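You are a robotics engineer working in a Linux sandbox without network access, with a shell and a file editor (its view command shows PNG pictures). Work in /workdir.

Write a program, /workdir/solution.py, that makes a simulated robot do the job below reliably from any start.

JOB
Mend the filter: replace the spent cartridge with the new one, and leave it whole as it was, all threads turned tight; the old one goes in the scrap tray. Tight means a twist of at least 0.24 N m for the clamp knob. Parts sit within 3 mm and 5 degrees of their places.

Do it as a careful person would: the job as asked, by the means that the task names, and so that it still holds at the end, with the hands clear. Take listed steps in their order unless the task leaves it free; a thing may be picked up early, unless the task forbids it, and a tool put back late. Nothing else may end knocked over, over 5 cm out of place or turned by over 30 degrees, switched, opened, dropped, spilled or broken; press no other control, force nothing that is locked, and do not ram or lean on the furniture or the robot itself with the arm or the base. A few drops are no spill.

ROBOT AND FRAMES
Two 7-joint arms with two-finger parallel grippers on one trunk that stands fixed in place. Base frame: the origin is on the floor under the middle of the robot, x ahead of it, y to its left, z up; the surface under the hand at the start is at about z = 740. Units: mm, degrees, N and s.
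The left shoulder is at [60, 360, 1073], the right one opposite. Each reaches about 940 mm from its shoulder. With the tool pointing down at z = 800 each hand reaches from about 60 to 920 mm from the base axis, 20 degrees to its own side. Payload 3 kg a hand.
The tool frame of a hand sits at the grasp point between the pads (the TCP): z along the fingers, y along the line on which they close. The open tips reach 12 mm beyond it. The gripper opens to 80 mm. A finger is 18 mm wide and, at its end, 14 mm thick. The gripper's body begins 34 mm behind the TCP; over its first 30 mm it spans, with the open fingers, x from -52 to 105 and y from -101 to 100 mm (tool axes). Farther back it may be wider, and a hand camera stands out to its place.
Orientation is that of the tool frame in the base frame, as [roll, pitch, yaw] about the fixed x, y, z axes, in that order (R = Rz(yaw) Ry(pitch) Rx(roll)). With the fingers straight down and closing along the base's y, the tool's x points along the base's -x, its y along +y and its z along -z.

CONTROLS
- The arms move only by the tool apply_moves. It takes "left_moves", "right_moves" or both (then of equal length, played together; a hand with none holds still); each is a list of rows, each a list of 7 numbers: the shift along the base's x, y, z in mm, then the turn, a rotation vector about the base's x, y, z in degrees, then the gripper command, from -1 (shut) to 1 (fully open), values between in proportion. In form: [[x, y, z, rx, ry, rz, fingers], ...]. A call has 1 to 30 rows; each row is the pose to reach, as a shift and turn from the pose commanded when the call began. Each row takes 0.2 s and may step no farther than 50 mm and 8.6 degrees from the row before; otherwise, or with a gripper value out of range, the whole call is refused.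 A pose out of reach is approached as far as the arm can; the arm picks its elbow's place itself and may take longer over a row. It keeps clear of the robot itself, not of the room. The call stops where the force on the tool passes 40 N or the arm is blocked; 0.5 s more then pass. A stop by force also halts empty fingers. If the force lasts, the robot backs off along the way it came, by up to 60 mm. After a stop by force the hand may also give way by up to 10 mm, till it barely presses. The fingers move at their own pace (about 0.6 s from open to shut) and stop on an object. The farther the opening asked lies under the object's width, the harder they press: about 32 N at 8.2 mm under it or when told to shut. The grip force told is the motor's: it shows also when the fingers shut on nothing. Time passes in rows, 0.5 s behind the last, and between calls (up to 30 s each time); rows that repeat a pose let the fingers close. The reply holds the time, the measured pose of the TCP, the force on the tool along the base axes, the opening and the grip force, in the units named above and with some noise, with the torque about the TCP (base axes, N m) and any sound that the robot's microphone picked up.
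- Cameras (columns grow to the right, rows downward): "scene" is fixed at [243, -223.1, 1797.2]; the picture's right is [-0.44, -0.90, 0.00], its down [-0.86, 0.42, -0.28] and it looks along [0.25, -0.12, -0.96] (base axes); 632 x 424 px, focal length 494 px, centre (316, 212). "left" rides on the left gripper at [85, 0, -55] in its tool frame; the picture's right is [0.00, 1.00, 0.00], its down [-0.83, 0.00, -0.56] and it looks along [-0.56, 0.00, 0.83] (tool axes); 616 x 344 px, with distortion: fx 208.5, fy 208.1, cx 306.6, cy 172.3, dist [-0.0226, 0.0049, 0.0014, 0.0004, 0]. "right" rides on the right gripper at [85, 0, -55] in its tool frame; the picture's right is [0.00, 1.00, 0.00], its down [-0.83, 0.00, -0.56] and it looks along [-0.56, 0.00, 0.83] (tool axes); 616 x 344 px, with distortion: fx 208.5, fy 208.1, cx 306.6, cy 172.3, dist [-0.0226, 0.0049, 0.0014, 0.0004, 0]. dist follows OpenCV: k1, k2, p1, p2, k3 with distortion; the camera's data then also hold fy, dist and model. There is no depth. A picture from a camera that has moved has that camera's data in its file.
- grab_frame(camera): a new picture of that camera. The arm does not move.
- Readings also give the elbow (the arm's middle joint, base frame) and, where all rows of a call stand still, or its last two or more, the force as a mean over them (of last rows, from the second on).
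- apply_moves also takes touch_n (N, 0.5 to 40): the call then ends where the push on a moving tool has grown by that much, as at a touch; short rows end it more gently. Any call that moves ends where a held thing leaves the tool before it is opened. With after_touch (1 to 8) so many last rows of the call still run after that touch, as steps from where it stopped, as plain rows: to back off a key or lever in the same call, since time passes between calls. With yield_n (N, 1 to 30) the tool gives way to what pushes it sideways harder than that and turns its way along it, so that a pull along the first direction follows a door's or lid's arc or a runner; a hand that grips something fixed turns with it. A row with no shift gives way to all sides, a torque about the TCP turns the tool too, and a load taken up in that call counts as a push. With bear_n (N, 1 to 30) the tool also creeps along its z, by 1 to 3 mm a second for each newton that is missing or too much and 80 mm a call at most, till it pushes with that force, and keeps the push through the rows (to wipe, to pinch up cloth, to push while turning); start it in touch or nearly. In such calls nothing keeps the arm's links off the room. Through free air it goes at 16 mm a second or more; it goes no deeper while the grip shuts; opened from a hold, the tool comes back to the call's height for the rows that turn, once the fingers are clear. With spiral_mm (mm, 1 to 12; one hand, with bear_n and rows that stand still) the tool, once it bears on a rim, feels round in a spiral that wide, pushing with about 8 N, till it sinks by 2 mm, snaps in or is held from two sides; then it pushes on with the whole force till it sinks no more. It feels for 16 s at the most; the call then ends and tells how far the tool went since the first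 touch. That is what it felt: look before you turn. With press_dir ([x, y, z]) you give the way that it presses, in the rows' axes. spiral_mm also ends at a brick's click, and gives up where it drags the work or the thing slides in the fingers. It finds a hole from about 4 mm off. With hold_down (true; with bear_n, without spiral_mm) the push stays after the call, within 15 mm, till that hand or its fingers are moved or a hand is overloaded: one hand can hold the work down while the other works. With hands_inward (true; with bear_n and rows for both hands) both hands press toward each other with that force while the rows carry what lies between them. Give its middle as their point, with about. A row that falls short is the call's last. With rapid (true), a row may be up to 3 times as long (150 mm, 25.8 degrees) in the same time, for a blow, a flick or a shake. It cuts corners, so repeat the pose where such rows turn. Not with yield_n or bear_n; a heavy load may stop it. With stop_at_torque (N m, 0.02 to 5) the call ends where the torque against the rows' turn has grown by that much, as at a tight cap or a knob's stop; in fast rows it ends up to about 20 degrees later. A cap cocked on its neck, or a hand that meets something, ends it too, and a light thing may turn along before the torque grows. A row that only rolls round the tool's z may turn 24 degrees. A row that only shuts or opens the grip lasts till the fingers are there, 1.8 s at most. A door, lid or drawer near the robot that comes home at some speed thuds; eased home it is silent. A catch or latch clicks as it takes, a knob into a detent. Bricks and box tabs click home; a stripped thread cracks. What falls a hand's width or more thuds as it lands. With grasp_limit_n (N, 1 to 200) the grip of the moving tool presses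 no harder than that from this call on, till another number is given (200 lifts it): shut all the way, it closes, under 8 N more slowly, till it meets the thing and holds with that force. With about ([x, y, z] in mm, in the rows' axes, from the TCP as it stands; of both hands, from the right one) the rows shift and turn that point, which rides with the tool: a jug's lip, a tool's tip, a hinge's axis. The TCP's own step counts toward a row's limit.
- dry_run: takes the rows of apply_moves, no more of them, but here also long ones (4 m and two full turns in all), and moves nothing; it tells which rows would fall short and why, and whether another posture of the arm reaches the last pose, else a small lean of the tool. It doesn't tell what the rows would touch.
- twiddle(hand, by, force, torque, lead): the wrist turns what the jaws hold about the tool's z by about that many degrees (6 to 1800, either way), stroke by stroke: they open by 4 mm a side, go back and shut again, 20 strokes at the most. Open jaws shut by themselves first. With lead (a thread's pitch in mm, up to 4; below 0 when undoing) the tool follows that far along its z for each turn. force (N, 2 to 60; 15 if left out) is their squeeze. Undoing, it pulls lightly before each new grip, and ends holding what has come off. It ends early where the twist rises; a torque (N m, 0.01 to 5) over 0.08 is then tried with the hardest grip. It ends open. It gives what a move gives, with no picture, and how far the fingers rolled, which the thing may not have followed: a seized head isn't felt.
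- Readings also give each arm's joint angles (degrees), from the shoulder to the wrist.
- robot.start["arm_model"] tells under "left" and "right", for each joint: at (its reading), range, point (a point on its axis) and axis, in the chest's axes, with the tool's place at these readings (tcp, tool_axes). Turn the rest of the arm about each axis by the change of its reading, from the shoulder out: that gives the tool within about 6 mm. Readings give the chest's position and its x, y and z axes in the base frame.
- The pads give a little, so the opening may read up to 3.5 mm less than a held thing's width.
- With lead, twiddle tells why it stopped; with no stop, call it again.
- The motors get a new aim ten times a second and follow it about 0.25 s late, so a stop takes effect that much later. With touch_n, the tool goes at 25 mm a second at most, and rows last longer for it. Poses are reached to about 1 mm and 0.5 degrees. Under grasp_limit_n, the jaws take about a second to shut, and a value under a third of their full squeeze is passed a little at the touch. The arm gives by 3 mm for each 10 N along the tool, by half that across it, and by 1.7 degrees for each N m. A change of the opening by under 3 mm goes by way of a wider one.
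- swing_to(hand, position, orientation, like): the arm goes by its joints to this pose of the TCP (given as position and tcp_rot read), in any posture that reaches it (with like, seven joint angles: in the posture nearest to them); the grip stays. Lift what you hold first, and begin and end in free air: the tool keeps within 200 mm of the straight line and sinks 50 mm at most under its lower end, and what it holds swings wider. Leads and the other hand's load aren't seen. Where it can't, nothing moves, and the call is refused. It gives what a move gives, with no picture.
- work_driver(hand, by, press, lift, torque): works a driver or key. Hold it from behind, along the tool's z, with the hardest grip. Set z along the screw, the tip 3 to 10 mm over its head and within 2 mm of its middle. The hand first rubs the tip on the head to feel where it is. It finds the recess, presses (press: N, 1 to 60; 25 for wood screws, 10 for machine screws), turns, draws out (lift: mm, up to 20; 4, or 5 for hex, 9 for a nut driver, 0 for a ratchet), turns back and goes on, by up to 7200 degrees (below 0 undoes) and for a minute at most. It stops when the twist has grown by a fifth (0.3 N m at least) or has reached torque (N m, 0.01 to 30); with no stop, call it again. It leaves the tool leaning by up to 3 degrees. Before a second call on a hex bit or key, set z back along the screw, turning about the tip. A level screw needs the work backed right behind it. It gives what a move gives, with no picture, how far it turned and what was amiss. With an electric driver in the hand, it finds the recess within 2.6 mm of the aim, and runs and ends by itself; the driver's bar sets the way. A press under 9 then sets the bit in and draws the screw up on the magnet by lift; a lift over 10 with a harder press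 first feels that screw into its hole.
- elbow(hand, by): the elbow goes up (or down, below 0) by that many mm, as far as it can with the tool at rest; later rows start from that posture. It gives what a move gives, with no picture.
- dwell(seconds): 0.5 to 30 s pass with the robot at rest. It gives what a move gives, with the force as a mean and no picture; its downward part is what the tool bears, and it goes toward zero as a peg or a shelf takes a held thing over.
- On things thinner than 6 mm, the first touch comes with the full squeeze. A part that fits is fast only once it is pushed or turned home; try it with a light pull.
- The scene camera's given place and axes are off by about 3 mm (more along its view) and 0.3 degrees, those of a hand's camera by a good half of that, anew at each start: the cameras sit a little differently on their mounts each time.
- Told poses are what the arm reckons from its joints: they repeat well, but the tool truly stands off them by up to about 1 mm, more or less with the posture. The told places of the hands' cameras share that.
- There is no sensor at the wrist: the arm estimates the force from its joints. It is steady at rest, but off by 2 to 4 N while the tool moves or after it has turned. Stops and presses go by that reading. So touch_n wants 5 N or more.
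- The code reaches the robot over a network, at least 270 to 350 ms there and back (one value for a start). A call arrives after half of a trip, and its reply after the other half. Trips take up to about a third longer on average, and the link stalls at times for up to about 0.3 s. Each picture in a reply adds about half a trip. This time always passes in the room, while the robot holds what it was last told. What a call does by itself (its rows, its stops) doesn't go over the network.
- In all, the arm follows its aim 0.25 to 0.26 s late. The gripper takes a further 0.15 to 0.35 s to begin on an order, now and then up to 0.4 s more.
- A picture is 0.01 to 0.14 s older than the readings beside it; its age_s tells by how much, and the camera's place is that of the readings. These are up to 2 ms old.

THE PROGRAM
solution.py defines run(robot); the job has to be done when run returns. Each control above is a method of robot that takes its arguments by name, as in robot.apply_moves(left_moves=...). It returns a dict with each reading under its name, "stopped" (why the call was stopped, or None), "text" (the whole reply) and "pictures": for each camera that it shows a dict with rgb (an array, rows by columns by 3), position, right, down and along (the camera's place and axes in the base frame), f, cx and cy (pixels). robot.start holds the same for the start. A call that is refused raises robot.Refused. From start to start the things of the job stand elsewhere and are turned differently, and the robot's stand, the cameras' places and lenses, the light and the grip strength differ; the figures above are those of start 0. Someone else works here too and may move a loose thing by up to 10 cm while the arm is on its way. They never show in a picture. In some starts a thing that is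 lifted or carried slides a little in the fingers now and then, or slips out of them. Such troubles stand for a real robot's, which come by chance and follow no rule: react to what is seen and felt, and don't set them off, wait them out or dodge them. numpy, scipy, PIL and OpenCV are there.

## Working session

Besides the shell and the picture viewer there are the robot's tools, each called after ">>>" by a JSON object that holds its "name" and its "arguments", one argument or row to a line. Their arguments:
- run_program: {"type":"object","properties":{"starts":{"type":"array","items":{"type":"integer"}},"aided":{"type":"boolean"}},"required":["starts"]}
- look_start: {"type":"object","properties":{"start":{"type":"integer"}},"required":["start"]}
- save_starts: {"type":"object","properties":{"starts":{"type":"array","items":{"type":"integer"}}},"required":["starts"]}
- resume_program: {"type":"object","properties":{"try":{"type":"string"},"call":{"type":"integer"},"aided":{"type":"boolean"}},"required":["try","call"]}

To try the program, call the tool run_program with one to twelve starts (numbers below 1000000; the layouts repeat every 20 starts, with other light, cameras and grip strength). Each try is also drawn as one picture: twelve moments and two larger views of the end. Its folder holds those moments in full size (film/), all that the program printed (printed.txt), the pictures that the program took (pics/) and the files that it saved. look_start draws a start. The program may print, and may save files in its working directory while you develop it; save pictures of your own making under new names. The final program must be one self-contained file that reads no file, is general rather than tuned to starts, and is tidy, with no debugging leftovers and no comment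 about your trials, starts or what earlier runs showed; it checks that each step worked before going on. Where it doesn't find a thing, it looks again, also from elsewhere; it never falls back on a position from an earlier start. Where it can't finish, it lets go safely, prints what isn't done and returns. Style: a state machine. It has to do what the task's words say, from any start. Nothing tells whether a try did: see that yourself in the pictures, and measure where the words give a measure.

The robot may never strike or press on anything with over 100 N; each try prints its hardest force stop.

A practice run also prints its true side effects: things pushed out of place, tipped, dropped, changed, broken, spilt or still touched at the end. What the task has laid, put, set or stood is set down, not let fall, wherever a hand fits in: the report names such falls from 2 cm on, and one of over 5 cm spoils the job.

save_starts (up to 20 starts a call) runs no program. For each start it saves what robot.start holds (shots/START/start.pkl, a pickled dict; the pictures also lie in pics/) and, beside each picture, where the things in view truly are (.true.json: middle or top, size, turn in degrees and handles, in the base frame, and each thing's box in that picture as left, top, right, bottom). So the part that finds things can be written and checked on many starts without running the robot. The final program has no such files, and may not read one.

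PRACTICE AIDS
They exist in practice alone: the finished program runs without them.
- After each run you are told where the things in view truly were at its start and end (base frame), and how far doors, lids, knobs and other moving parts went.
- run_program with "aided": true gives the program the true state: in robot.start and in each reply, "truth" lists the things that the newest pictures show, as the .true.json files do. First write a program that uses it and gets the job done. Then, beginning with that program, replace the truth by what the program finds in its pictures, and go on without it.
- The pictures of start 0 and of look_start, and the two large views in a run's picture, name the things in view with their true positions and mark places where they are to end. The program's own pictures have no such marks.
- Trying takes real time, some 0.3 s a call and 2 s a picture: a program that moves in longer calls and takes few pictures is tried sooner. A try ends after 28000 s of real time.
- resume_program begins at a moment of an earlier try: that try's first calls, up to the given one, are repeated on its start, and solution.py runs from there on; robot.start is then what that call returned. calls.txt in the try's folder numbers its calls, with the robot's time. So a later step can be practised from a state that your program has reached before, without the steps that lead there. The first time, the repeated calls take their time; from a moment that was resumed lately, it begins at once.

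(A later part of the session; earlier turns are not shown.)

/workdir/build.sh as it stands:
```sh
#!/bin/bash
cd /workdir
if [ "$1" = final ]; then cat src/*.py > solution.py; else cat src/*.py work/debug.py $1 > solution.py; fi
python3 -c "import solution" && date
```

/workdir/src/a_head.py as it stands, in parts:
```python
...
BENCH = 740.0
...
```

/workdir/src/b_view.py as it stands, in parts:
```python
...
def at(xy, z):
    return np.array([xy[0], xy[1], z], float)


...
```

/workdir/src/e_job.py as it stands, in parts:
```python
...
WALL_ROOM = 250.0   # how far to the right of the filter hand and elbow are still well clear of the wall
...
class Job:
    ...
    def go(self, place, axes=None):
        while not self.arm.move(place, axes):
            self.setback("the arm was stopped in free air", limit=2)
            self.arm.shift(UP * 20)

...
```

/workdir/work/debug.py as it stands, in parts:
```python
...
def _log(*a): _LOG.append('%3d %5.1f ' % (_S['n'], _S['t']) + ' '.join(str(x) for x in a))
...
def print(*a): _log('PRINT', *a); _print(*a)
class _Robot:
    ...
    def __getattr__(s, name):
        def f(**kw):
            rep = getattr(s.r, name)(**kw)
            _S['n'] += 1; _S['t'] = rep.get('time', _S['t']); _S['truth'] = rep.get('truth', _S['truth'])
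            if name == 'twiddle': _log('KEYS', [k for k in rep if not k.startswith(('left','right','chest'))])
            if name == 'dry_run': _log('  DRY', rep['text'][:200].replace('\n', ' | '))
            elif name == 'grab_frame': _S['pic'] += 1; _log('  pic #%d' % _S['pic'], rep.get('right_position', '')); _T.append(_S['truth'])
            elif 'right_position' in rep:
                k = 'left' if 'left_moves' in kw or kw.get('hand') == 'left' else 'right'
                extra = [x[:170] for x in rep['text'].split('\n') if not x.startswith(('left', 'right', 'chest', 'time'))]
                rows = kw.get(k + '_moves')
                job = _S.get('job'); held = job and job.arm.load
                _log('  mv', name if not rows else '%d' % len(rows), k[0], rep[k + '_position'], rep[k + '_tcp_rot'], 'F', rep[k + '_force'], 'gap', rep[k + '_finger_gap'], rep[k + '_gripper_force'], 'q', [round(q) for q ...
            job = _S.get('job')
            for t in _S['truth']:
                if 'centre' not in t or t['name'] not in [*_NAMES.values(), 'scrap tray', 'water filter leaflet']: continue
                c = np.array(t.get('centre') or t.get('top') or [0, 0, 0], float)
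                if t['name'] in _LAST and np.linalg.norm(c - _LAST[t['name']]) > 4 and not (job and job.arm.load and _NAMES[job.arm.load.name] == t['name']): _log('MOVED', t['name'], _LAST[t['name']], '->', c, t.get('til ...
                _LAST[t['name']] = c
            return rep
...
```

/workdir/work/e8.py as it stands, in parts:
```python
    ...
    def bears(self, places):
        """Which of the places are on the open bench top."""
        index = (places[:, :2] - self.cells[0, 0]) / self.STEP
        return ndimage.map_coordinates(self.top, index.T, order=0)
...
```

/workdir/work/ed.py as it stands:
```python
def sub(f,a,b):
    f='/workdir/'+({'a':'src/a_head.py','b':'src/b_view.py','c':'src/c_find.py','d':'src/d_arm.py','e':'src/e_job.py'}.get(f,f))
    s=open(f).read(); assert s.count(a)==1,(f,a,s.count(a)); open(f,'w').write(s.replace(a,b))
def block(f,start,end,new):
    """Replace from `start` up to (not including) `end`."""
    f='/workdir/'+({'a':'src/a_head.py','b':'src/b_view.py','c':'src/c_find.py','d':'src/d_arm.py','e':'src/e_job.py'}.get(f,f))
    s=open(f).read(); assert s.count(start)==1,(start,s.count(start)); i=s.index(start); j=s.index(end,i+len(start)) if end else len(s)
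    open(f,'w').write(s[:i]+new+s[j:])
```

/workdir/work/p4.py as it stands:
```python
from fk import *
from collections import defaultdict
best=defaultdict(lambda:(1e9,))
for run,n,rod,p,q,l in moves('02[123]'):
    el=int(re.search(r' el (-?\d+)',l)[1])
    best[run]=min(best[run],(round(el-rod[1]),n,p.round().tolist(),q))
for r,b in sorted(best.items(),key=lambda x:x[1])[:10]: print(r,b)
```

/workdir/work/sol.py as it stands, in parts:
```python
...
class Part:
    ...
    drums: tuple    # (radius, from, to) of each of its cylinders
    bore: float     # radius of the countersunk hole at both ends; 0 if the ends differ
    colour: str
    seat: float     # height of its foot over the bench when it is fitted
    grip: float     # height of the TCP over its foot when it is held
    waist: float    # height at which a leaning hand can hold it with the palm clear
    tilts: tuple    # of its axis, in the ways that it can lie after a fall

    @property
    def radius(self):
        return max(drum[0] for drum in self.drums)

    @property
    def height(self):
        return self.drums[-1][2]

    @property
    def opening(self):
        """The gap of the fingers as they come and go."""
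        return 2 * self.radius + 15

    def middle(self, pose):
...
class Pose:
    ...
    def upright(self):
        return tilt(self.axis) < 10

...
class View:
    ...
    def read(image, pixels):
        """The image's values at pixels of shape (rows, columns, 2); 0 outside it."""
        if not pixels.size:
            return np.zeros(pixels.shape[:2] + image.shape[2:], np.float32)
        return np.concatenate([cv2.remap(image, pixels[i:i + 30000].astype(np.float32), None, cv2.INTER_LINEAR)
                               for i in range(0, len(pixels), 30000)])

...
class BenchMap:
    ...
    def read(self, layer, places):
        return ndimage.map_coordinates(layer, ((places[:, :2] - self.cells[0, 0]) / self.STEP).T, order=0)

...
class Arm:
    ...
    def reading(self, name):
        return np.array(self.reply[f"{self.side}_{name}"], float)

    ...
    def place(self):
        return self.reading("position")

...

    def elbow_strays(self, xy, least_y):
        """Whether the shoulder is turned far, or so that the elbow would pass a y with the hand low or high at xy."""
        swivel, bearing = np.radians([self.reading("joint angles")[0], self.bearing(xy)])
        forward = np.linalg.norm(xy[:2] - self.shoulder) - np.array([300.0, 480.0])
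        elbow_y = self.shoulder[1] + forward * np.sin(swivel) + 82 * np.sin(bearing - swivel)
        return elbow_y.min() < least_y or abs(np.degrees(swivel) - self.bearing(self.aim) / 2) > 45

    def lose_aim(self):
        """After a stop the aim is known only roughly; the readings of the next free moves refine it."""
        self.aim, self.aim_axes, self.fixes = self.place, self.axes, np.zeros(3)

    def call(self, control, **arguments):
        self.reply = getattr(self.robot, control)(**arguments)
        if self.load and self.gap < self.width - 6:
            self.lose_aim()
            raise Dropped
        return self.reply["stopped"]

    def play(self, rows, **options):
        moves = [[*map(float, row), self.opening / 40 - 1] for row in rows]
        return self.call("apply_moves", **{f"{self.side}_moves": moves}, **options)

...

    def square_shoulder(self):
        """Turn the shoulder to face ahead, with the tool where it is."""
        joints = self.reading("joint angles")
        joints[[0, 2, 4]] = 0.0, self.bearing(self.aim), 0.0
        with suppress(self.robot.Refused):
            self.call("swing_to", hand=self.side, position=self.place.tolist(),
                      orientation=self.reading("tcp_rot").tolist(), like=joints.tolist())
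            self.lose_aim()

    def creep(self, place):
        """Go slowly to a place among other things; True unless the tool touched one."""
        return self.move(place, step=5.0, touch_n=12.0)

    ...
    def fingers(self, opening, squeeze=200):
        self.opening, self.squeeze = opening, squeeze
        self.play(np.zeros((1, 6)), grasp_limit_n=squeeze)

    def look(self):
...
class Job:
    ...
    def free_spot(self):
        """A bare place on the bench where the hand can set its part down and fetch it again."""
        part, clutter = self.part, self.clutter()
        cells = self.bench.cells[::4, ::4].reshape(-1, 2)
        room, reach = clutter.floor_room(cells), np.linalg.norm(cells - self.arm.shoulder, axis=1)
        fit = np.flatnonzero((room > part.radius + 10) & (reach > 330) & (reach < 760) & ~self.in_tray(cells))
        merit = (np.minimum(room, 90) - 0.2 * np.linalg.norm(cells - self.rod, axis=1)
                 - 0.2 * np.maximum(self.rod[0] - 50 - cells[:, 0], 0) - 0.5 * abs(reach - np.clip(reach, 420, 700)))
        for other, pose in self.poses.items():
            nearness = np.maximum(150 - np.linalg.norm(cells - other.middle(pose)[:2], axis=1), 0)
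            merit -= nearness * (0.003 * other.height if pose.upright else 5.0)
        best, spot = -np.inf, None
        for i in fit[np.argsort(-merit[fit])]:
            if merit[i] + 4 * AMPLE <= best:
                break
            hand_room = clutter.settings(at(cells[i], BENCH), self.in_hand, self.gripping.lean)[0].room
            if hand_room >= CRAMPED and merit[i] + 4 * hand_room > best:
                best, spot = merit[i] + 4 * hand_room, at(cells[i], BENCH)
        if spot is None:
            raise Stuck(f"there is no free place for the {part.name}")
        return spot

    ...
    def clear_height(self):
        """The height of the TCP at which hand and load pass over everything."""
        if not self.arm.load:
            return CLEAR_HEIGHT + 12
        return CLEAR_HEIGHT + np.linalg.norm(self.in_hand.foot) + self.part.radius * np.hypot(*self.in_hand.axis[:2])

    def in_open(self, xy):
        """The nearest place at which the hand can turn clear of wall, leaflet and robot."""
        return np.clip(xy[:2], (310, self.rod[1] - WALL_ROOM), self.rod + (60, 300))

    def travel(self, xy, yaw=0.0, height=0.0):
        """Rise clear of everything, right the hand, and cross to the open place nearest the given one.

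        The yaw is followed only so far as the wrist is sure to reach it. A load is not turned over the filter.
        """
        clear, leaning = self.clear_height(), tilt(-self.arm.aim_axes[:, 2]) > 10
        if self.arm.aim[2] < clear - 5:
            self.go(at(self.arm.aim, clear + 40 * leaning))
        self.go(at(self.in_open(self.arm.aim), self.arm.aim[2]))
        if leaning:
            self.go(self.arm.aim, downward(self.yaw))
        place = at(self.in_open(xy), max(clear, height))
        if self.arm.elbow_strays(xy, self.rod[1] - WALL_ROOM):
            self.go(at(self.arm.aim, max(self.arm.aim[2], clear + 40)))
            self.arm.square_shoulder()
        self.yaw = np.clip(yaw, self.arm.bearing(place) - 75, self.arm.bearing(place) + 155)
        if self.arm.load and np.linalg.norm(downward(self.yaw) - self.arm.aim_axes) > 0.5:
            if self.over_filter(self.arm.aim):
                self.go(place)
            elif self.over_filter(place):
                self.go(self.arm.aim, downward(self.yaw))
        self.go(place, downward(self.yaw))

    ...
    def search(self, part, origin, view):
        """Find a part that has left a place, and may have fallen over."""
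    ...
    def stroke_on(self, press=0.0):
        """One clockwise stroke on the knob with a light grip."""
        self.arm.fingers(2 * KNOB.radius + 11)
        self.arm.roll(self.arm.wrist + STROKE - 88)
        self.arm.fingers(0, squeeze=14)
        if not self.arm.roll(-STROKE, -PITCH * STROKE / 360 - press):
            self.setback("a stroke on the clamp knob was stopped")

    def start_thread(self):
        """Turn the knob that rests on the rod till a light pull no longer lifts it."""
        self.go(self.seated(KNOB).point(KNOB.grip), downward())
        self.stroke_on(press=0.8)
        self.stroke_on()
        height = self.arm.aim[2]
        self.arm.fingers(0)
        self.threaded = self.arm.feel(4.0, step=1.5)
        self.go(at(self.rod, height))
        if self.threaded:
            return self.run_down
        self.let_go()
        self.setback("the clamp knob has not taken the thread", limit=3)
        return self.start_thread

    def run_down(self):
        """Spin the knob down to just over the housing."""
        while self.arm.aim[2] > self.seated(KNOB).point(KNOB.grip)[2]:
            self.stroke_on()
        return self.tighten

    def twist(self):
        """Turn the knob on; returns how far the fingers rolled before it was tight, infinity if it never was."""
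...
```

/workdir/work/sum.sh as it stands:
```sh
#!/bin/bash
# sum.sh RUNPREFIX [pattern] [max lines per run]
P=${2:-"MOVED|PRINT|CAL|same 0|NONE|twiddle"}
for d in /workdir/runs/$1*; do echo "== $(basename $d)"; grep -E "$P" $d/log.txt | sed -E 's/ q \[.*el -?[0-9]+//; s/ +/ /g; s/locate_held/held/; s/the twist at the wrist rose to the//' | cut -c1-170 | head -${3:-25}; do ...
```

```bash
cd /workdir && grep -h "^237" runs/027_start8076/log.txt | cut -c1-400; grep "passed its limit" runs/0[12]*/log.txt | sed -E 's/ q \[[^]]*\]//; s/ +/ /g; s/, /,/g' | cut -c6-190 | tail -30
```

```text
237 481.6   mv 3 r [489.9, -184.1, 925.5] [-180.0, 0.0, 114.0] F [-1.8, -1.2, -0.6] gap 34.3 39.1 q [3, 0, 20, 144, 0, 37, 88] el -329 stopped in row 3 TOUCH lies on the row's line, as far along as the tool got 
237 481.6 STATE run_down ('clamp knob', 'rod')
013_start0/log.txt:125 262.6 mv 20 r [350.6,-643.7,988.2] [-178.3,-3.3,-83.3] F [2.1,2.0,1.9] gap 59.5 0.1 el -367 stops so far: 1,the hardest at 51 N | stopped in row 19 (right hand): 
013_start0/log.txt:127 264.9 mv 2 r [350.8,-644.6,1005.9] [-179.0,-3.8,-80.7] F [3.7,0.1,3.3] gap 59.5 0.1 el -363 stops so far: 2,the hardest at 51 N | stopped in row 2 (right hand): t
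013_start0/log.txt:129 267.1 mv 2 r [352.2,-645.1,1021.0] [-178.8,-4.2,-79.5] F [3.0,1.9,2.7] gap 59.5 0.0 el -359 stops so far: 3,the hardest at 51 N | stopped in row 2 (right hand): t
017_start29/log.txt:121 272.7 mv 4 r [557.7,-425.7,999.2] [-177.6,1.6,179.7] F [3.0,-1.9,3.4] gap 75.0 0.9 el -369 stops so far: 1,the hardest at 44 N | stopped in row 4 (right hand): t
017_start29/log.txt:123 275.8 mv 3 r [559.0,-418.6,999.2] [-177.3,1.9,179.7] F [-1.2,-1.0,3.9] gap 74.8 0.0 el -367 stops so far: 2,the hardest at 60 N | stopped in row 3 (right hand): 
017_start29/log.txt:125 278.9 mv 3 r [558.7,-416.3,999.1] [-177.9,2.5,179.7] F [0.3,-3.6,4.0] gap 79.0 0.0 el -367 stops so far: 3,the hardest at 60 N | stopped in row 3 (right hand): t
027_start8076/log.txt:238 482.8 mv 1 r [490.3,-184.0,925.6] [179.8,0.1,114.0] F [-2.0,1.0,-2.8] gap 39.4 0.0 el -329 stops so far: 1,the hardest at 40 N | stopped in row 1 (right hand):
```

```bash
cd /workdir && for d in runs/02[2-7]*; do echo -n "$(basename $d): "; grep -E "^ *[0-9]+ +[0-9.]+ +twist" $d/log.txt | awk '{printf "%s ", $4}'; echo; done | paste - - - | head -30; cat > work/q4.py <<'E'
import re,glob,numpy as np
rows=[]
for f in sorted(glob.glob('/workdir/runs/02[237]*/log.txt')):
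    L=open(f).read(); rod=np.array(re.search(r'CAL \[(.*?)\]',L)[1].split(),float)
    m=re.search(r"carry_to_bench \('housing'.*\n.*free_spot \[(.*?)\]",L)
    if m: rows.append((np.array(m[1].split(),float)[:2]-rod).round().astype(int).tolist()+[int(re.search(r'start(\d+)',f)[1])%20])
print(sorted(rows))
E
python3 work/q4.py
```

```text
022_start46: 420.0 0.0 	022_start47: 164.0 1.0 	022_start48: 163.0 1.0 
022_start49: 163.0 1.0 	022_start50: 441.0 2.0 	022_start51: 479.0 1.0 
022_start52: 163.0 1.0 	022_start53: 420.0 11.0 	022_start54: 441.0 21.0 
022_start56: 410.0 1.0 	022_start57: 452.0 1.0 	022_start59: 
023_start55: 184.0 1.0 	023_start58: 420.0 1.0 	023_start59: 154.0 17.0 
023_start60: 203.0 165.0 63.0 	023_start61: 164.0 1.0 	023_start62: 164.0 11.0 
023_start63: 164.0 11.0 	023_start64: 447.0 52.0 	023_start65: 164.0 2.0 
023_start66: 163.0 2.0 	023_start67: 164.0 11.0 	023_start68: 171.0 2.0 
024_start46: 	024_start51: 	024_start57: 
024_start59: 	025_start46: 164.0 1.0 	025_start51: 420.0 1.0 
025_start57: 	025_start59: 	026_start54: 163.0 21.0 
026_start57: 479.0 1.0 	026_start59: 154.0 17.0 	027_start10078: 164.0 1.0 
027_start1069: 427.0 1.0 	027_start11079: 434.0 21.0 	027_start12080: 164.0 17.0 
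027_start2070: 	027_start3071: 114.0 	027_start4072: 447.0 1.0 
027_start5073: 420.0 1.0 	027_start6074: 420.0 1.0 	027_start7075: 420.0 1.0 
027_start8076: 163.0 51.0 	027_start9077: 	
[[-120, -88, 10], [-120, -72, 15], [-120, -72, 15], [-120, -40, 11], [-120, -8, 7], [-120, -8, 7], [-120, -8, 8], [-120, -8, 8], [-120, -8, 13], [-120, -8, 13], [-120, -8, 18], [-120, -8, 18], [-104, -88, 10], [-104, -88, 14], [-88, 120, 19], [40, 200, 16], [56, -104, 9], [56, -88, 9], [56, 120, 1], [56, 184, 16], [72, 120, 11], [72, 136, 3], [72, 136, 17], [72, 136, 17], [72, 152, 2], [72, 184, 4], [88, 104, 0], [88, 104, 0], [104, 88, 14], [104, 120, 5], [104, 120, 6], [104, 120, 6], [104, 120, 19], [104, 120, 19], [104, 136, 12], [104, 136, 12]]
```

```bash
cd /workdir && grep -n "class BenchMap" -A75 src/c_find.py; grep -n "STATE\|PRINT" runs/027_start2070/log.txt | sed -n 8,24p
```

```text
167:class BenchMap:
168-    """Where the bench is bare, and how high the things on the rest of it may be.
169-
170-    Small things count as low, large ones rise backward like the leaflets, and a wall stands on the right.
171-    """
172-    STEP = 4.0
173-    LOW = BENCH + 30.0
174-
175-    def __init__(self, views, rod, tray, others):
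176-        self.cells = grid(rod, (360, 520), self.STEP)
177-        votes, counts = np.zeros((2, *self.cells.shape[:2]))
178-        for view in views:
179-            pixels, seen = plan_view(view, self.cells, BENCH, others)
180-            smooth = view.slopes[..., 0] + view.slopes[..., 2] < 2.0
181-            votes += seen * view.read(view.colours["wood"] * smooth, pixels)
182-            counts += seen
183-        covered = (self.away(rod) < 80) | in_rectangle(self.cells - tray[0], tray[1], TRAY_SIZE + 50)
184-        for part, pose in others:
185-            covered |= self.away(pose.foot) < part.radius + 15
186-        wood = ndimage.binary_opening(votes > 0.5 * counts, iterations=2)
187-        known = ndimage.binary_propagation(covered, mask=wood | covered)
188-        bare = ndimage.binary_closing(wood & known, iterations=2)
189-        self.room = ndimage.distance_transform_edt(bare) * self.STEP
190-
191-        rows = np.arange(len(bare))[:, None]
192-        wall_side = np.cumsum(bare.any(0)) == 0
193-        off_edge = (rows < np.median(bare.argmax(0)[bare.any(0)]) + 2) & ~bare & ~wall_side
194-        unknown = ndimage.binary_opening(~(bare | covered | off_edge))
195-        inside = ndimage.distance_transform_edt(unknown) * self.STEP
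196-        behind = (rows - np.maximum.accumulate(rows * ~unknown)) * self.STEP
197-        heights = np.where(wall_side, 330 * (inside > 24), np.minimum(1.5 * behind, 6 * inside) * (behind > 35))
198-        heights = np.maximum(BENCH + np.minimum(heights, 330), self.LOW)
199-        keep = unknown & (inside < np.where(wall_side, 50, 130))
200-        keep[1::2] = keep[:, 1::2] = False
201-        self.posts = np.c_[self.cells[keep], heights[keep]]
202-        self.tall = ((heights > self.LOW) & (np.cumsum(bare[::-1], 0)[::-1] < 5))[keep]    # no bench shows behind them
203-        base = self.cells[(votes < 0.8) & (self.away(rod) < 70)]
204-        self.base = np.c_[base, np.full(len(base), BENCH + HOUSING.seat)]
205-        self.top = (inside < 20) & ~off_edge & (self.away(rod) > 50)
206-
207-    def away(self, place):
208-        return np.linalg.norm(self.cells - place[:2], axis=-1)
209-
210-    def read(self, layer, places):
211-        return ndimage.map_coordinates(layer, ((places[:, :2] - self.cells[0, 0]) / self.STEP).T, order=0)
212-
213-    def block(self, place):
214-        """Note that a place which looked bare is not."""
215-        self.room = np.minimum(self.room, self.away(place))
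91: 70 155.4 STATE lift ('clamp knob', 'bench')
94: 72 157.4 STATE carry_to_bench ('clamp knob', 'bench')
102: 76 168.9 STATE set_down ('clamp knob', 'bench')
110: 82 185.8 STATE check_standing ('clamp knob', 'bench')
114: 84 187.3 STATE take ('housing', 'bench')
115: 84 187.3 STATE approach_stack ('housing', 'bench')
120: 87 193.4 STATE grip ('housing', 'bench')
123: 89 197.4 STATE lift ('housing', 'bench')
126: 91 201.7 STATE carry_to_bench ('housing', 'bench')
134: 93 203.7 STATE set_down ('housing', 'bench')
138: 95 213.2 STATE recover ('housing', 'bench')
141: 96 214.9 PRINT the housing slipped out of the fingers
161:109 247.9 PRINT cannot go on: the housing is not to be seen
162:109 247.9 PRINT not done: housing to the bench; pressure disc to the bench; spent cartridge to the tray; new cartridge to the rod; pressure disc to the rod; housing to the rod; clamp knob to the rod
163:109 247.9 STATE withdraw ('housing', 'bench')
```

```bash
cd /workdir/work && cat > e40.py <<'E'
from ed import *
block('d','    def elbow_strays','    def lose_aim','''    def elbow_strays(self, xy, least_y):
        """Whether the shoulder is turned far, or so that the elbow would pass a y with the hand low or high at xy."""
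        swivel, bearing = np.radians([self.swivel, self.bearing(xy)])
        forward = np.linalg.norm(xy[:2] - self.shoulder) - np.array([300.0, 480.0])
        elbow_y = self.shoulder[1] + forward * np.sin(swivel) + 82 * np.sin(bearing - swivel)
        return (elbow_y.min() < least_y or abs(self.swivel - self.bearing(self.aim) / 2) > 45
                or self.swivel < min(self.bearing(xy) - 55, -5))

''')
sub('d','''    @property
    def wrist(self):''','''    @property
    def swivel(self):
        return self.reading("joint angles")[0]

    @property
    def wrist(self):''')
block('d','    def square_shoulder','    def creep','''    def square_shoulder(self, xy):
        """Turn the shoulder to face ahead, or a little toward xy, with the tool at rest; True if it then does."""
        wanted = max(0.0, min(self.bearing(xy) - 35, self.bearing(self.aim)))
        for swivel in wanted + np.array([0, 10, -10, 20]):
            joints = self.reading("joint angles")
            joints[[0, 2, 4]] = swivel, self.bearing(self.aim) - swivel, 0.0
            with suppress(self.robot.Refused):
                self.call("swing_to", hand=self.side, position=self.place.tolist(),
                          orientation=self.reading("tcp_rot").tolist(), like=joints.tolist())
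                self.lose_aim()
            if abs(self.swivel - wanted) < 30:
                return True
        return False

    def raise_elbow(self):
        with suppress(self.robot.Refused):
            self.call("elbow", hand=self.side, by=100)

''')
sub('d','''        self.play(np.zeros((1, 6)), grasp_limit_n=squeeze)
''','''        if self.play(np.zeros((1, 6)), grasp_limit_n=squeeze):
            self.lose_aim()
            self.play(np.zeros((1, 6)), grasp_limit_n=squeeze)
''')
sub('e','''        if self.arm.elbow_strays(xy, self.rod[1] - WALL_ROOM):
            self.go(at(self.arm.aim, max(self.arm.aim[2], clear + 40)))
            self.arm.square_shoulder()
''','''        if self.arm.elbow_strays(xy, self.rod[1] - WALL_ROOM):
            self.mend_posture(xy)
''')
sub('e','''    def travel(self''','''    def mend_posture(self, xy):
        """Square the shoulder for a reach to xy: here, or else where the upper arm stands upright."""
        self.go(at(self.arm.aim, max(self.arm.aim[2], self.clear_height() + 40)))
        if not self.arm.square_shoulder(xy):
            self.arm.raise_elbow()
            self.go(at(self.in_open(self.arm.shoulder + (440, 320)), BENCH + 350))
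            self.arm.raise_elbow()
            self.arm.square_shoulder(xy)

    def travel(self''')
sub('e','''            self.stroke_on()
        return self.tighten
''','''            self.stroke_on()
        self.twist()
        return self.tighten
''')
sub('e','"""Spin the knob down to just over the housing."""','"""Spin the knob down to just over the housing, then turn it till it bears."""')
sub('e','- 0.2 * np.maximum(self.rod[0] - 50','- 0.5 * np.maximum(self.rod[0] - 50')
sub('work/debug.py','''            rep = getattr(s.r, name)(**kw)
''','''            try: rep = getattr(s.r, name)(**kw)
            except s.r.Refused as e: _log('PRINT REFUSED', name, e); raise
''')
E
python3 e40.py && cd .. && ./build.sh
```

```text
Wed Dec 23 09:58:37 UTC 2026
```

>>> {"name": "run_program", "arguments": {
  "starts": [9077,2070,13087,14088,15093,16095,17097,18098,19094,20091],
  "aided": true
}}

```text
start 9077: the program ran to its end; ended at 674 s after 313 calls; force stops 0; side effects: none; picture: runs/036_start9077/film.png
truly, at the start (base frame, mm): new cartridge middle [363.0, -29.0, 790.0], turned -54.0 degrees; filter housing middle [440.0, -135.0, 837.0], turned -90.0 degrees; clamp knob middle [440.0, -135.0, 916.0], turned -90.0 degrees; scrap tray top [355.0, -325.0, 744.0], turned 62.0 degrees; ball washer middle [315.0, 164.0, 745.0], turned 90.0 degrees; seal ring middle [380.0, 164.0, 744.0], turned 90.0 degrees; brass collar middle [445.0, 164.0, 746.0], turned 90.0 degrees; scrap tray middle [355.0, -325.0, 757.0], turned -118.0 degrees; ball washer middle [315.0, 222.0, 745.0], turned 90.0 degrees; seal ring middle [380.0, 222.0, 744.0], turned 90.0 degrees; tap bonnet middle [510.0, 164.0, 755.0], turned 90.0 degrees; brass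 collar middle [445.0, 222.0, 746.0], turned 90.0 degrees; tap bonnet middle [510.0, 222.0, 755.0], turned 90.0 degrees
truly, at the end (base frame, mm): new cartridge middle [440.0, -134.0, 828.0], turned -54.0 degrees; filter housing middle [440.0, -135.0, 837.0], turned -90.0 degrees; clamp knob middle [440.0, -135.0, 916.0], turned 150.0 degrees; spent cartridge middle [354.0, -324.0, 794.0], turned -90.0 degrees; scrap tray top [355.0, -325.0, 744.0], turned 62.0 degrees; scrap tray middle [355.0, -325.0, 757.0], turned -118.0 degrees
the housing slipped out of the fingers
done

start 2070: the program ran to its end; ended at 585 s after 266 calls; force stops 0; side effects: none; picture: runs/036_start2070/film.png
truly, at the start (base frame, mm): new cartridge middle [676.0, -84.0, 790.0], turned -67.0 degrees; filter housing middle [590.0, -185.0, 837.0], turned -90.0 degrees; clamp knob middle [590.0, -185.0, 916.0], turned -90.0 degrees; scrap tray top [587.0, -398.0, 744.0], turned 96.0 degrees; ball washer middle [465.0, 114.0, 745.0], turned 90.0 degrees; ball washer middle [465.0, 172.0, 745.0], turned 90.0 degrees
truly, at the end (base frame, mm): new cartridge middle [589.0, -185.0, 828.0], turned -67.0 degrees; filter housing middle [591.0, -185.0, 837.0], turned -90.0 degrees; clamp knob middle [590.0, -185.0, 916.0], turned 150.0 degrees; spent cartridge middle [585.0, -398.0, 794.0], turned -75.0 degrees; scrap tray top [587.0, -398.0, 744.0], turned 96.0 degrees; scrap tray middle [587.0, -398.0, 757.0], turned -84.0 degrees; water filter leaflet middle [815.0, -343.0, 873.0], turned -89.0 degrees
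done

start 13087: the program ran to its end; ended at 582 s after 270 calls; force stops 0; side effects: none; picture: runs/036_start13087/film.png
truly, at the start (base frame, mm): new cartridge middle [549.0, -16.0, 790.0], turned 49.0 degrees; filter housing middle [540.0, -135.0, 837.0], turned -90.0 degrees; clamp knob middle [540.0, -135.0, 916.0], turned -90.0 degrees; scrap tray top [488.0, -291.0, 744.0], turned 111.0 degrees; ball washer middle [415.0, 164.0, 745.0], turned 90.0 degrees; scrap tray middle [488.0, -291.0, 757.0], turned -69.0 degrees; seal ring middle [480.0, 164.0, 744.0], turned 90.0 degrees; water filter leaflet middle [731.0, -277.0, 873.0], turned -95.0 degrees; ball washer middle [415.0, 222.0, 745.0], turned 90.0 degrees; brass collar middle [545.0, 164.0, 746.0], turned 90.0 degrees; seal ring middle [480.0, 222.0, 744.0], turned 90.0 degrees; tap bonnet middle [610.0, 164.0, 755.0], turned 90.0 degrees; brass collar middle [545.0, 222.0, 746.0], turned 90.0 degrees; ball washer middle [415.0, 280.0, 745.0], turned 90.0 degrees; seal ring middle [480.0, 280.0, 744.0], turned 90.0 degrees; tap bonnet middle [610.0, 222.0, 755.0], turned 90.0 degrees
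truly, at the end (base frame, mm): new cartridge middle [541.0, -135.0, 828.0], turned 18.0 degrees; filter housing middle [540.0, -134.0, 837.0], turned -90.0 degrees; clamp knob middle [540.0, -135.0, 916.0], turned 150.0 degrees; spent cartridge middle [487.0, -291.0, 794.0], turned -90.0 degrees; scrap tray top [488.0, -291.0, 744.0], turned 111.0 degrees; scrap tray middle [488.0, -291.0, 757.0], turned -69.0 degrees; water filter leaflet middle [731.0, -277.0, 873.0], turned -95.0 degrees
done

start 14088: the program ran to its end; ended at 631 s after 286 calls; force stops 0; side effects: none; picture: runs/036_start14088/film.png
truly, at the start (base frame, mm): new cartridge middle [580.0, 46.0, 790.0], turned 145.0 degrees; filter housing middle [540.0, -135.0, 837.0], turned -90.0 degrees; clamp knob middle [540.0, -135.0, 916.0], turned -90.0 degrees; scrap tray top [483.0, -313.0, 744.0], turned 101.0 degrees; ball washer middle [415.0, 164.0, 745.0], turned 90.0 degrees; seal ring middle [480.0, 164.0, 744.0], turned 90.0 degrees; scrap tray middle [483.0, -313.0, 757.0], turned -79.0 degrees; brass collar middle [545.0, 164.0, 746.0], turned 90.0 degrees; ball washer middle [415.0, 222.0, 745.0], turned 90.0 degrees; seal ring middle [480.0, 222.0, 744.0], turned 90.0 degrees; tap bonnet middle [610.0, 164.0, 755.0], turned 90.0 degrees; brass collar middle [545.0, 222.0, 746.0], turned 90.0 degrees; ball washer middle [415.0, 280.0, 745.0], turned 90.0 degrees; seal ring middle [480.0, 280.0, 744.0], turned 90.0 degrees; tap bonnet middle [610.0, 222.0, 755.0], turned 90.0 degrees; water filter leaflet middle [721.0, -253.0, 873.0], turned -100.0 degrees
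truly, at the end (base frame, mm): new cartridge middle [540.0, -134.0, 828.0], turned 145.0 degrees; filter housing middle [540.0, -134.0, 837.0], turned -90.0 degrees; clamp knob middle [540.0, -135.0, 916.0], turned 150.0 degrees; spent cartridge middle [482.0, -312.0, 794.0], turned -150.0 degrees; scrap tray top [483.0, -313.0, 744.0], turned 101.0 degrees; scrap tray middle [483.0, -313.0, 757.0], turned -79.0 degrees; water filter leaflet middle [721.0, -253.0, 873.0], turned -100.0 degrees
the pressure disc caught on its way down
done

start 15093: the program ran to its end; ended at 720 s after 330 calls; force stops 0; side effects: none; picture: runs/036_start15093/film.png
truly, at the start (base frame, mm): new cartridge middle [584.0, 24.0, 790.0], turned -28.0 degrees; filter housing middle [540.0, -135.0, 837.0], turned -90.0 degrees; clamp knob middle [540.0, -135.0, 916.0], turned -90.0 degrees; scrap tray top [506.0, -308.0, 744.0], turned 92.0 degrees; scrap tray middle [506.0, -308.0, 757.0], turned -88.0 degrees; brass collar middle [545.0, 164.0, 746.0], turned 90.0 degrees; tap bonnet middle [610.0, 164.0, 755.0], turned 90.0 degrees; seal ring middle [480.0, 164.0, 744.0], turned 90.0 degrees; water filter leaflet middle [761.0, -277.0, 873.0], turned -92.0 degrees
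truly, at the end (base frame, mm): new cartridge middle [539.0, -134.0, 828.0], turned -28.0 degrees; filter housing middle [540.0, -134.0, 837.0], turned -90.0 degrees; clamp knob middle [540.0, -135.0, 916.0], turned -137.0 degrees; spent cartridge middle [503.0, -311.0, 794.0], turned -90.0 degrees; scrap tray top [506.0, -308.0, 744.0], turned 92.0 degrees; scrap tray middle [506.0, -308.0, 757.0], turned -88.0 degrees; water filter leaflet middle [761.0, -277.0, 873.0], turned -92.0 degrees
the fingers did not get hold of the clamp knob
the clamp knob cannot be taken from above
done

start 16095: the program ran to its end; ended at 590 s after 270 calls; force stops 0; side effects: none; picture: runs/036_start16095/film.png
truly, at the start (base frame, mm): new cartridge middle [530.0, -187.0, 790.0], turned 169.0 degrees; filter housing middle [590.0, -385.0, 837.0], turned -90.0 degrees; clamp knob middle [590.0, -385.0, 916.0], turned -90.0 degrees; scrap tray top [561.0, -584.0, 744.0], turned 56.0 degrees; ball washer middle [465.0, -86.0, 745.0], turned 90.0 degrees; seal ring middle [530.0, -86.0, 744.0], turned 90.0 degrees; ball washer middle [465.0, -28.0, 745.0], turned 90.0 degrees; seal ring middle [530.0, -28.0, 744.0], turned 90.0 degrees; brass collar middle [595.0, -86.0, 746.0], turned 90.0 degrees; ball washer middle [465.0, 30.0, 745.0], turned 90.0 degrees; brass collar middle [595.0, -28.0, 746.0], turned 90.0 degrees; seal ring middle [530.0, 30.0, 744.0], turned 90.0 degrees; tap bonnet middle [660.0, -86.0, 755.0], turned 90.0 degrees; brass collar middle [595.0, 30.0, 746.0], turned 90.0 degrees; tap bonnet middle [660.0, -28.0, 755.0], turned 90.0 degrees
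truly, at the end (base frame, mm): new cartridge middle [590.0, -385.0, 828.0], turned 168.0 degrees; filter housing middle [590.0, -386.0, 837.0], turned -90.0 degrees; clamp knob middle [590.0, -385.0, 916.0], turned -171.0 degrees; spent cartridge middle [558.0, -587.0, 794.0], turned -90.0 degrees; scrap tray top [561.0, -584.0, 744.0], turned 56.0 degrees; scrap tray middle [561.0, -584.0, 757.0], turned -124.0 degrees; water filter leaflet middle [797.0, -525.0, 873.0], turned -94.0 degrees
done

start 17097: the program ran to its end; ended at 629 s after 296 calls; force stops 0; side effects: none; picture: runs/036_start17097/film.png
truly, at the start (base frame, mm): new cartridge middle [363.0, -29.0, 790.0], turned -54.0 degrees; filter housing middle [440.0, -135.0, 837.0], turned -90.0 degrees; clamp knob middle [440.0, -135.0, 916.0], turned -90.0 degrees; scrap tray top [355.0, -325.0, 744.0], turned 62.0 degrees; scrap tray middle [355.0, -325.0, 757.0], turned -118.0 degrees; tap bonnet middle [510.0, 164.0, 755.0], turned 90.0 degrees; brass collar middle [445.0, 164.0, 746.0], turned 90.0 degrees; drip grille middle [602.0, 197.0, 751.0], turned -90.0 degrees; tap bonnet middle [510.0, 222.0, 755.0], turned 90.0 degrees; beer tap leaflet middle [789.0, 220.0, 873.0], turned -90.0 degrees; seal ring middle [380.0, 164.0, 744.0], turned 90.0 degrees; water filter leaflet middle [739.0, -282.0, 873.0], turned -84.0 degrees; brass collar middle [445.0, 222.0, 746.0], turned 90.0 degrees; tap bonnet middle [510.0, 280.0, 755.0], turned 90.0 degrees
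truly, at the end (base frame, mm): filter housing middle [440.0, -135.0, 837.0], turned -90.0 degrees; clamp knob middle [440.0, -135.0, 916.0], turned 110.0 degrees; spent cartridge middle [353.0, -328.0, 794.0], turned -90.0 degrees; scrap tray middle [355.0, -325.0, 757.0], turned -118.0 degrees
the clamp knob is not where it was
done

start 18098: the program ran to its end; ended at 614 s after 294 calls; force stops 0; side effects: none; picture: runs/036_start18098/film.png
truly, at the start (base frame, mm): new cartridge middle [659.0, -150.0, 790.0], turned 50.0 degrees; filter housing middle [590.0, -285.0, 837.0], turned -90.0 degrees; clamp knob middle [590.0, -285.0, 916.0], turned -90.0 degrees; scrap tray top [530.0, -440.0, 744.0], turned 90.0 degrees; scrap tray middle [530.0, -440.0, 757.0], turned -90.0 degrees
truly, at the end (base frame, mm): new cartridge middle [590.0, -284.0, 828.0], turned 45.0 degrees; filter housing middle [591.0, -284.0, 837.0], turned -90.0 degrees; clamp knob middle [590.0, -285.0, 916.0], turned 176.0 degrees; spent cartridge middle [527.0, -443.0, 794.0], turned -90.0 degrees; scrap tray top [530.0, -440.0, 744.0], turned 90.0 degrees; scrap tray middle [530.0, -440.0, 757.0], turned -90.0 degrees; water filter leaflet middle [805.0, -435.0, 873.0], turned -88.0 degrees
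the new cartridge slipped out of the fingers
done

start 19094: the program ran to its end; ended at 709 s after 327 calls; force stops 0; side effects: none; picture: runs/036_start19094/film.png
truly, at the start (base frame, mm): new cartridge middle [513.0, -121.0, 790.0], turned -13.0 degrees; filter housing middle [590.0, -335.0, 837.0], turned -90.0 degrees; clamp knob middle [590.0, -335.0, 916.0], turned -90.0 degrees; scrap tray top [608.0, -535.0, 744.0], turned 66.0 degrees; ball washer middle [465.0, -36.0, 745.0], turned 90.0 degrees; seal ring middle [530.0, -36.0, 744.0], turned 90.0 degrees; ball washer middle [465.0, 22.0, 745.0], turned 90.0 degrees
truly, at the end (base frame, mm): new cartridge middle [591.0, -334.0, 828.0], turned -14.0 degrees; filter housing middle [591.0, -335.0, 837.0], turned -89.0 degrees; clamp knob middle [590.0, -335.0, 916.0], turned -158.0 degrees; spent cartridge middle [602.0, -539.0, 794.0], turned -75.0 degrees; scrap tray top [608.0, -535.0, 744.0], turned 66.0 degrees; scrap tray middle [608.0, -535.0, 757.0], turned -114.0 degrees; water filter leaflet middle [847.0, -490.0, 873.0], turned -90.0 degrees
the fingers did not get hold of the clamp knob
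the clamp knob cannot be taken from above
done

start 20091: the program ran to its end; ended at 589 s after 284 calls; force stops 0; side effects: none; picture: runs/036_start20091/film.png
truly, at the start (base frame, mm): new cartridge middle [612.0, -85.0, 790.0], turned -118.0 degrees; filter housing middle [640.0, -235.0, 837.0], turned -90.0 degrees; clamp knob middle [640.0, -235.0, 916.0], turned -90.0 degrees; scrap tray top [569.0, -392.0, 744.0], turned 125.0 degrees; tap bonnet middle [710.0, 64.0, 755.0], turned 90.0 degrees; brass collar middle [645.0, 64.0, 746.0], turned 90.0 degrees; tap bonnet middle [710.0, 122.0, 755.0], turned 90.0 degrees; brass collar middle [645.0, 122.0, 746.0], turned 90.0 degrees; seal ring middle [580.0, 64.0, 744.0], turned 90.0 degrees; seal ring middle [580.0, 122.0, 744.0], turned 90.0 degrees; tap bonnet middle [710.0, 180.0, 755.0], turned 90.0 degrees; brass collar middle [645.0, 180.0, 746.0], turned 90.0 degrees; ball washer middle [515.0, 64.0, 745.0], turned 90.0 degrees; seal ring middle [580.0, 180.0, 744.0], turned 90.0 degrees; ball washer middle [515.0, 122.0, 745.0], turned 90.0 degrees; drip grille middle [802.0, 97.0, 751.0], turned -90.0 degrees
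truly, at the end (base frame, mm): new cartridge middle [640.0, -234.0, 828.0], turned -118.0 degrees; filter housing middle [640.0, -234.0, 837.0], turned -90.0 degrees; clamp knob middle [640.0, -235.0, 916.0], turned 155.0 degrees; spent cartridge middle [569.0, -397.0, 794.0], turned -90.0 degrees; scrap tray top [569.0, -392.0, 744.0], turned 125.0 degrees; scrap tray middle [569.0, -392.0, 757.0], turned -55.0 degrees; water filter leaflet middle [826.0, -379.0, 873.0], turned -95.0 degrees
done
```

```bash
cd /workdir && work/sum.sh 036 "MOVED|PRINT|swing_to|mv elbow| twist" 14 | cut -c1-150; cd work; python3 p4.py 036 2>/dev/null | tail -12
```

```text
== 036_start13087
 75 153.0 MOVED clamp knob [ 540. -135. 923.] -> [ 542. -135. 928.] 0
132 267.9 mv swing_to r [540.2, -134.5, 1090.9] [-179.9, 0.0, -180.0] F [-0.2, -1.2, -2.0] gap 45.4 41.7 TRUE [540.0, -135.0, 1036.0] foot 986.0 tilt 
258 551.5 mv twiddle r [539.8, -135.3, 919.1] [180.0, -0.5, -137.2] F [4.8, -1.4, 0.9] gap 53.2 0.1 fingers rolled: 442.0 | strokes: 5 | stopped:  tor
258 551.5 twist 442.0
262 569.0 mv twiddle r [539.7, -135.5, 921.1] [180.0, -0.6, -101.3] F [5.7, -2.0, -0.3] gap 52.9 0.1 fingers rolled: 2.0 | strokes: 2 | stopped:  torq
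262 569.0 twist 2.0
268 578.5 PRINT done
== 036_start14088
 74 155.0 MOVED clamp knob [ 540. -134. 923.] -> [ 540. -135. 927.] 0
133 278.7 mv swing_to r [539.7, -134.0, 1090.1] [179.9, -0.2, 179.9] F [1.9, -0.8, -0.4] gap 45.1 38.2 TRUE [539.0, -135.0, 1034.0] foot 984.0 tilt 0
185 377.9 PRINT the pressure disc caught on its way down
198 412.9 mv swing_to r [539.9, -134.1, 996.9] [-180.0, -0.4, -179.8] F [-0.8, -0.1, 0.4] gap 74.1 0.1 
274 600.7 mv twiddle r [539.6, -134.0, 919.5] [180.0, 0.0, -97.9] F [1.2, 1.8, 0.4] gap 53.8 0.0 fingers rolled: 164.0 | strokes: 4 | stopped:  torque
274 600.7 twist 164.0
278 617.6 mv twiddle r [539.5, -133.6, 920.6] [-180.0, -0.1, -101.2] F [2.0, 0.7, 0.3] gap 53.8 0.1 fingers rolled: 11.0 | strokes: 2 | stopped:  torq
278 617.6 twist 11.0
284 627.5 PRINT done
== 036_start15093
 5 11.7 mv swing_to r [422.5, 24.2, 1130.2] [-180.0, 0.0, -180.0] F [1.8, -1.6, -1.2] gap 79.9 0.1 
 76 154.7 MOVED clamp knob [ 540. -135. 924.] -> [ 537. -135. 928.] 0
 80 159.8 mv swing_to r [537.6, -135.0, 1000.6] [-179.8, 0.0, 17.2] F [-1.3, -1.0, -0.6] gap 33.7 38.1 TRUE [537.0, -135.0, 993.0] foot 982.0 tilt 0
136 271.3 mv swing_to r [539.2, -134.8, 1091.7] [-180.0, -0.1, -179.9] F [-0.8, -1.4, -0.9] gap 45.1 37.8 TRUE [539.0, -135.0, 1035.0] foot 985.0 tilt
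216 416.1 MOVED clamp knob [469. 2. 751.] -> [519. -41. 751.] 0
219 421.6 PRINT the fingers did not get hold of the clamp knob
228 446.6 PRINT the clamp knob cannot be taken from above
239 482.4 mv swing_to r [517.1, -38.0, 1013.2] [179.9, 0.0, 140.0] F [1.9, -0.1, -0.4] gap 33.9 38.0 TRUE [516.0, -37.0, 1005.0] foot 984.0 tilt 32
253 514.2 mv swing_to r [464.9, 2.2, 997.1] [-179.9, 0.1, 150.2] F [-0.5, -2.1, -1.1] gap 49.8 0.0 
318 690.7 mv twiddle r [540.1, -134.6, 920.3] [179.9, -0.2, -96.9] F [4.8, -2.8, 4.3] gap 52.9 0.0 fingers rolled: 164.0 | strokes: 4 | stopped:  torq
318 690.7 twist 164.0
322 707.4 mv twiddle r [540.0, -134.7, 920.7] [180.0, -0.2, -100.2] F [3.6, -2.4, 4.2] gap 52.9 0.1 fingers rolled: 1.0 | strokes: 2 | stopped:  torqu
322 707.4 twist 1.0
328 717.0 PRINT done
== 036_start16095
258 560.4 mv twiddle r [589.9, -384.2, 921.0] [-180.0, -0.2, -133.5] F [-2.9, -0.4, -0.7] gap 53.8 0.0 fingers rolled: 163.0 | strokes: 4 | stopped:  
258 560.4 twist 163.0
262 577.9 mv twiddle r [590.2, -384.0, 920.9] [180.0, -0.2, -134.7] F [-1.7, -0.6, 0.6] gap 53.8 0.0 fingers rolled: 1.0 | strokes: 2 | stopped:  torq
262 577.9 twist 1.0
268 586.9 PRINT done
== 036_start17097
 5 13.3 mv swing_to r [325.4, 25.8, 1130.2] [-180.0, 0.0, -179.9] F [0.5, 0.5, -2.5] gap 80.0 0.1 
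 75 152.2 MOVED clamp knob [ 440. -135. 923.] -> [ 441. -135. 927.] 0
136 271.1 mv swing_to r [440.4, -135.0, 1090.9] [179.7, 0.0, -180.0] F [-0.3, -0.7, -1.2] gap 45.3 32.7 TRUE [440.0, -135.0, 1035.0] foot 985.0 tilt 0
151 297.5 mv swing_to r [352.4, -327.3, 996.6] [179.9, 0.1, 180.0] F [0.4, 0.0, -1.2] gap 61.4 0.0 
220 423.7 MOVED clamp knob [ 544. -271. 751.] -> [ 488. -283. 751.] 0
222 424.7 PRINT the clamp knob is not where it was
282 596.5 mv twiddle r [440.3, -134.0, 920.2] [-180.0, 0.3, -94.0] F [-1.6, 0.6, -7.7] gap 53.9 0.0 fingers rolled: 420.0 | strokes: 5 | stopped:  tor
282 596.5 twist 420.0
286 613.8 mv twiddle r [440.3, -135.0, 921.1] [180.0, 0.3, -104.8] F [-1.5, -0.1, -7.5] gap 53.9 0.0 fingers rolled: 1.0 | strokes: 2 | stopped:  torq
286 613.8 twist 1.0
292 623.3 mv swing_to r [440.2, -135.0, 997.0] [-180.0, -0.1, -180.0] F [-0.3, 0.0, -2.4] gap 49.9 0.1 
294 625.7 PRINT done
== 036_start18098
154 303.4 PRINT the new cartridge slipped out of the fingers
282 585.1 mv twiddle r [590.3, -285.1, 920.8] [180.0, -0.2, -110.2] F [0.1, -4.5, 0.6] gap 52.8 0.0 fingers rolled: 164.0 | strokes: 4 | stopped:  tor
282 585.1 twist 164.0
286 601.5 mv twiddle r [590.6, -284.3, 920.6] [-179.9, -0.2, -112.0] F [-0.1, -5.1, -0.1] gap 51.8 0.1 fingers rolled: 1.0 | strokes: 2 | stopped:  to
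286 601.5 twist 1.0
292 610.6 PRINT done
== 036_start19094
 74 150.4 MOVED clamp knob [ 591. -335. 923.] -> [ 592. -336. 927.] 0
217 423.1 MOVED clamp knob [ 645. -167. 751.] -> [ 674. -252. 751.] 0
220 428.4 PRINT the fingers did not get hold of the clamp knob
229 452.8 PRINT the clamp knob cannot be taken from above
315 679.9 mv twiddle r [590.4, -334.4, 920.3] [180.0, 0.0, -119.7] F [-2.1, 3.4, -1.3] gap 52.8 0.1 fingers rolled: 164.0 | strokes: 4 | stopped:  tor
315 679.9 twist 164.0
319 696.8 mv twiddle r [590.4, -334.2, 921.2] [-180.0, 0.0, -121.6] F [-2.7, 2.5, -0.2] gap 52.8 0.0 fingers rolled: 2.0 | strokes: 2 | stopped:  torq
319 696.8 twist 2.0
325 705.5 PRINT done
== 036_start20091
 98 202.2 mv swing_to r [641.6, -234.4, 1101.1] [-180.0, -0.1, 179.9] F [0.6, -0.5, -1.3] gap 59.3 43.1 TRUE [640.0, -234.0, 1052.0] foot 985.0 tilt 0
272 558.4 mv twiddle r [640.9, -234.9, 920.2] [179.9, 0.0, 118.0] F [-0.4, 1.7, -0.5] gap 52.4 0.0 fingers rolled: 141.0 | strokes: 3 | stopped:  torq
272 558.4 twist 141.0
276 577.9 mv twiddle r [640.8, -234.8, 921.0] [180.0, 0.0, -132.5] F [-5.7, 2.5, -2.2] gap 54.0 0.0 fingers rolled: 22.0 | strokes: 2 | stopped:  torq
276 577.9 twist 22.0
282 586.1 PRINT done
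== 036_start2070
 72 154.8 MOVED clamp knob [ 590. -184. 924.] -> [ 589. -183. 928.] 0
254 553.8 mv twiddle r [590.0, -183.7, 919.1] [180.0, -0.1, -99.7] F [-1.2, 3.1, -0.3] gap 52.9 0.0 fingers rolled: 163.0 | strokes: 4 | stopped:  tor
254 553.8 twist 163.0
258 571.0 mv twiddle r [590.2, -182.8, 921.4] [-179.9, -0.1, -102.4] F [0.2, 3.5, 0.2] gap 52.9 0.1 fingers rolled: 2.0 | strokes: 2 | stopped:  torqu
258 571.0 twist 2.0
264 581.1 PRINT done
== 036_start9077
103 218.2 PRINT the housing slipped out of the fingers
162 346.9 mv swing_to r [439.4, -134.2, 1091.0] [180.0, -0.2, -179.8] F [-0.8, -0.8, -1.5] gap 45.4 42.0 TRUE [440.0, -135.0, 1035.0] foot 985.0 tilt 
177 373.6 mv swing_to r [352.3, -323.4, 997.2] [-179.8, 0.2, 179.7] F [1.2, 2.3, -2.4] gap 61.3 0.0 
299 640.6 mv twiddle r [439.9, -134.0, 920.2] [-180.0, 0.2, -98.2] F [4.3, -1.3, -1.9] gap 53.9 0.0 fingers rolled: 163.0 | strokes: 4 | stopped:  tor
299 640.6 twist 163.0
303 658.7 mv twiddle r [440.0, -133.7, 921.4] [-180.0, 0.1, -101.8] F [1.7, -1.3, -4.1] gap 53.9 0.0 fingers rolled: 11.0 | strokes: 2 | stopped:  tor
303 658.7 twist 11.0
309 668.6 mv swing_to r [439.5, -134.5, 998.0] [179.9, -0.1, 179.8] F [0.8, -2.0, -0.8] gap 49.8 0.1 
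311 671.0 PRINT done
022_start57 (-294, 174, [544.0, -381.0, 800.0], [-31, 23, 24, 138, -26, 22, 16])
022_start47 (-282, 240, [540.0, -134.0, 928.0], [-44, 25, 70, 129, -33, 47, -149])
023_start68 (-274, 263, [420.0, -143.0, 1062.0], [47, -22, -15, 142, -7, 59, 36])
023_start63 (-265, 144, [439.0, -136.0, 1091.0], [48, -20, -16, 136, -6, 64, 35])
023_start64 (-255, 119, [466.0, -465.0, 753.0], [-26, 24, 7, 149, -20, 8, 31])
021_start36 (-252, 164, [514.0, -464.0, 753.0], [-24, 27, 8, 140, -17, 13, 0])
021_start37 (-251, 101, [440.0, -135.0, 1102.0], [38, -20, -6, 135, -2, 65, 32])
023_start67 (-237, 199, [419.0, -142.0, 1061.0], [26, -22, 5, 143, 2, 59, 30])
022_start52 (-236, 210, [628.0, -270.0, 807.0], [-9, 31, 17, 121, -16, 31, 35])
022_start56 (-232, 159, [467.0, -466.0, 753.0], [-18, 23, 2, 149, -5, 8, -11])
```

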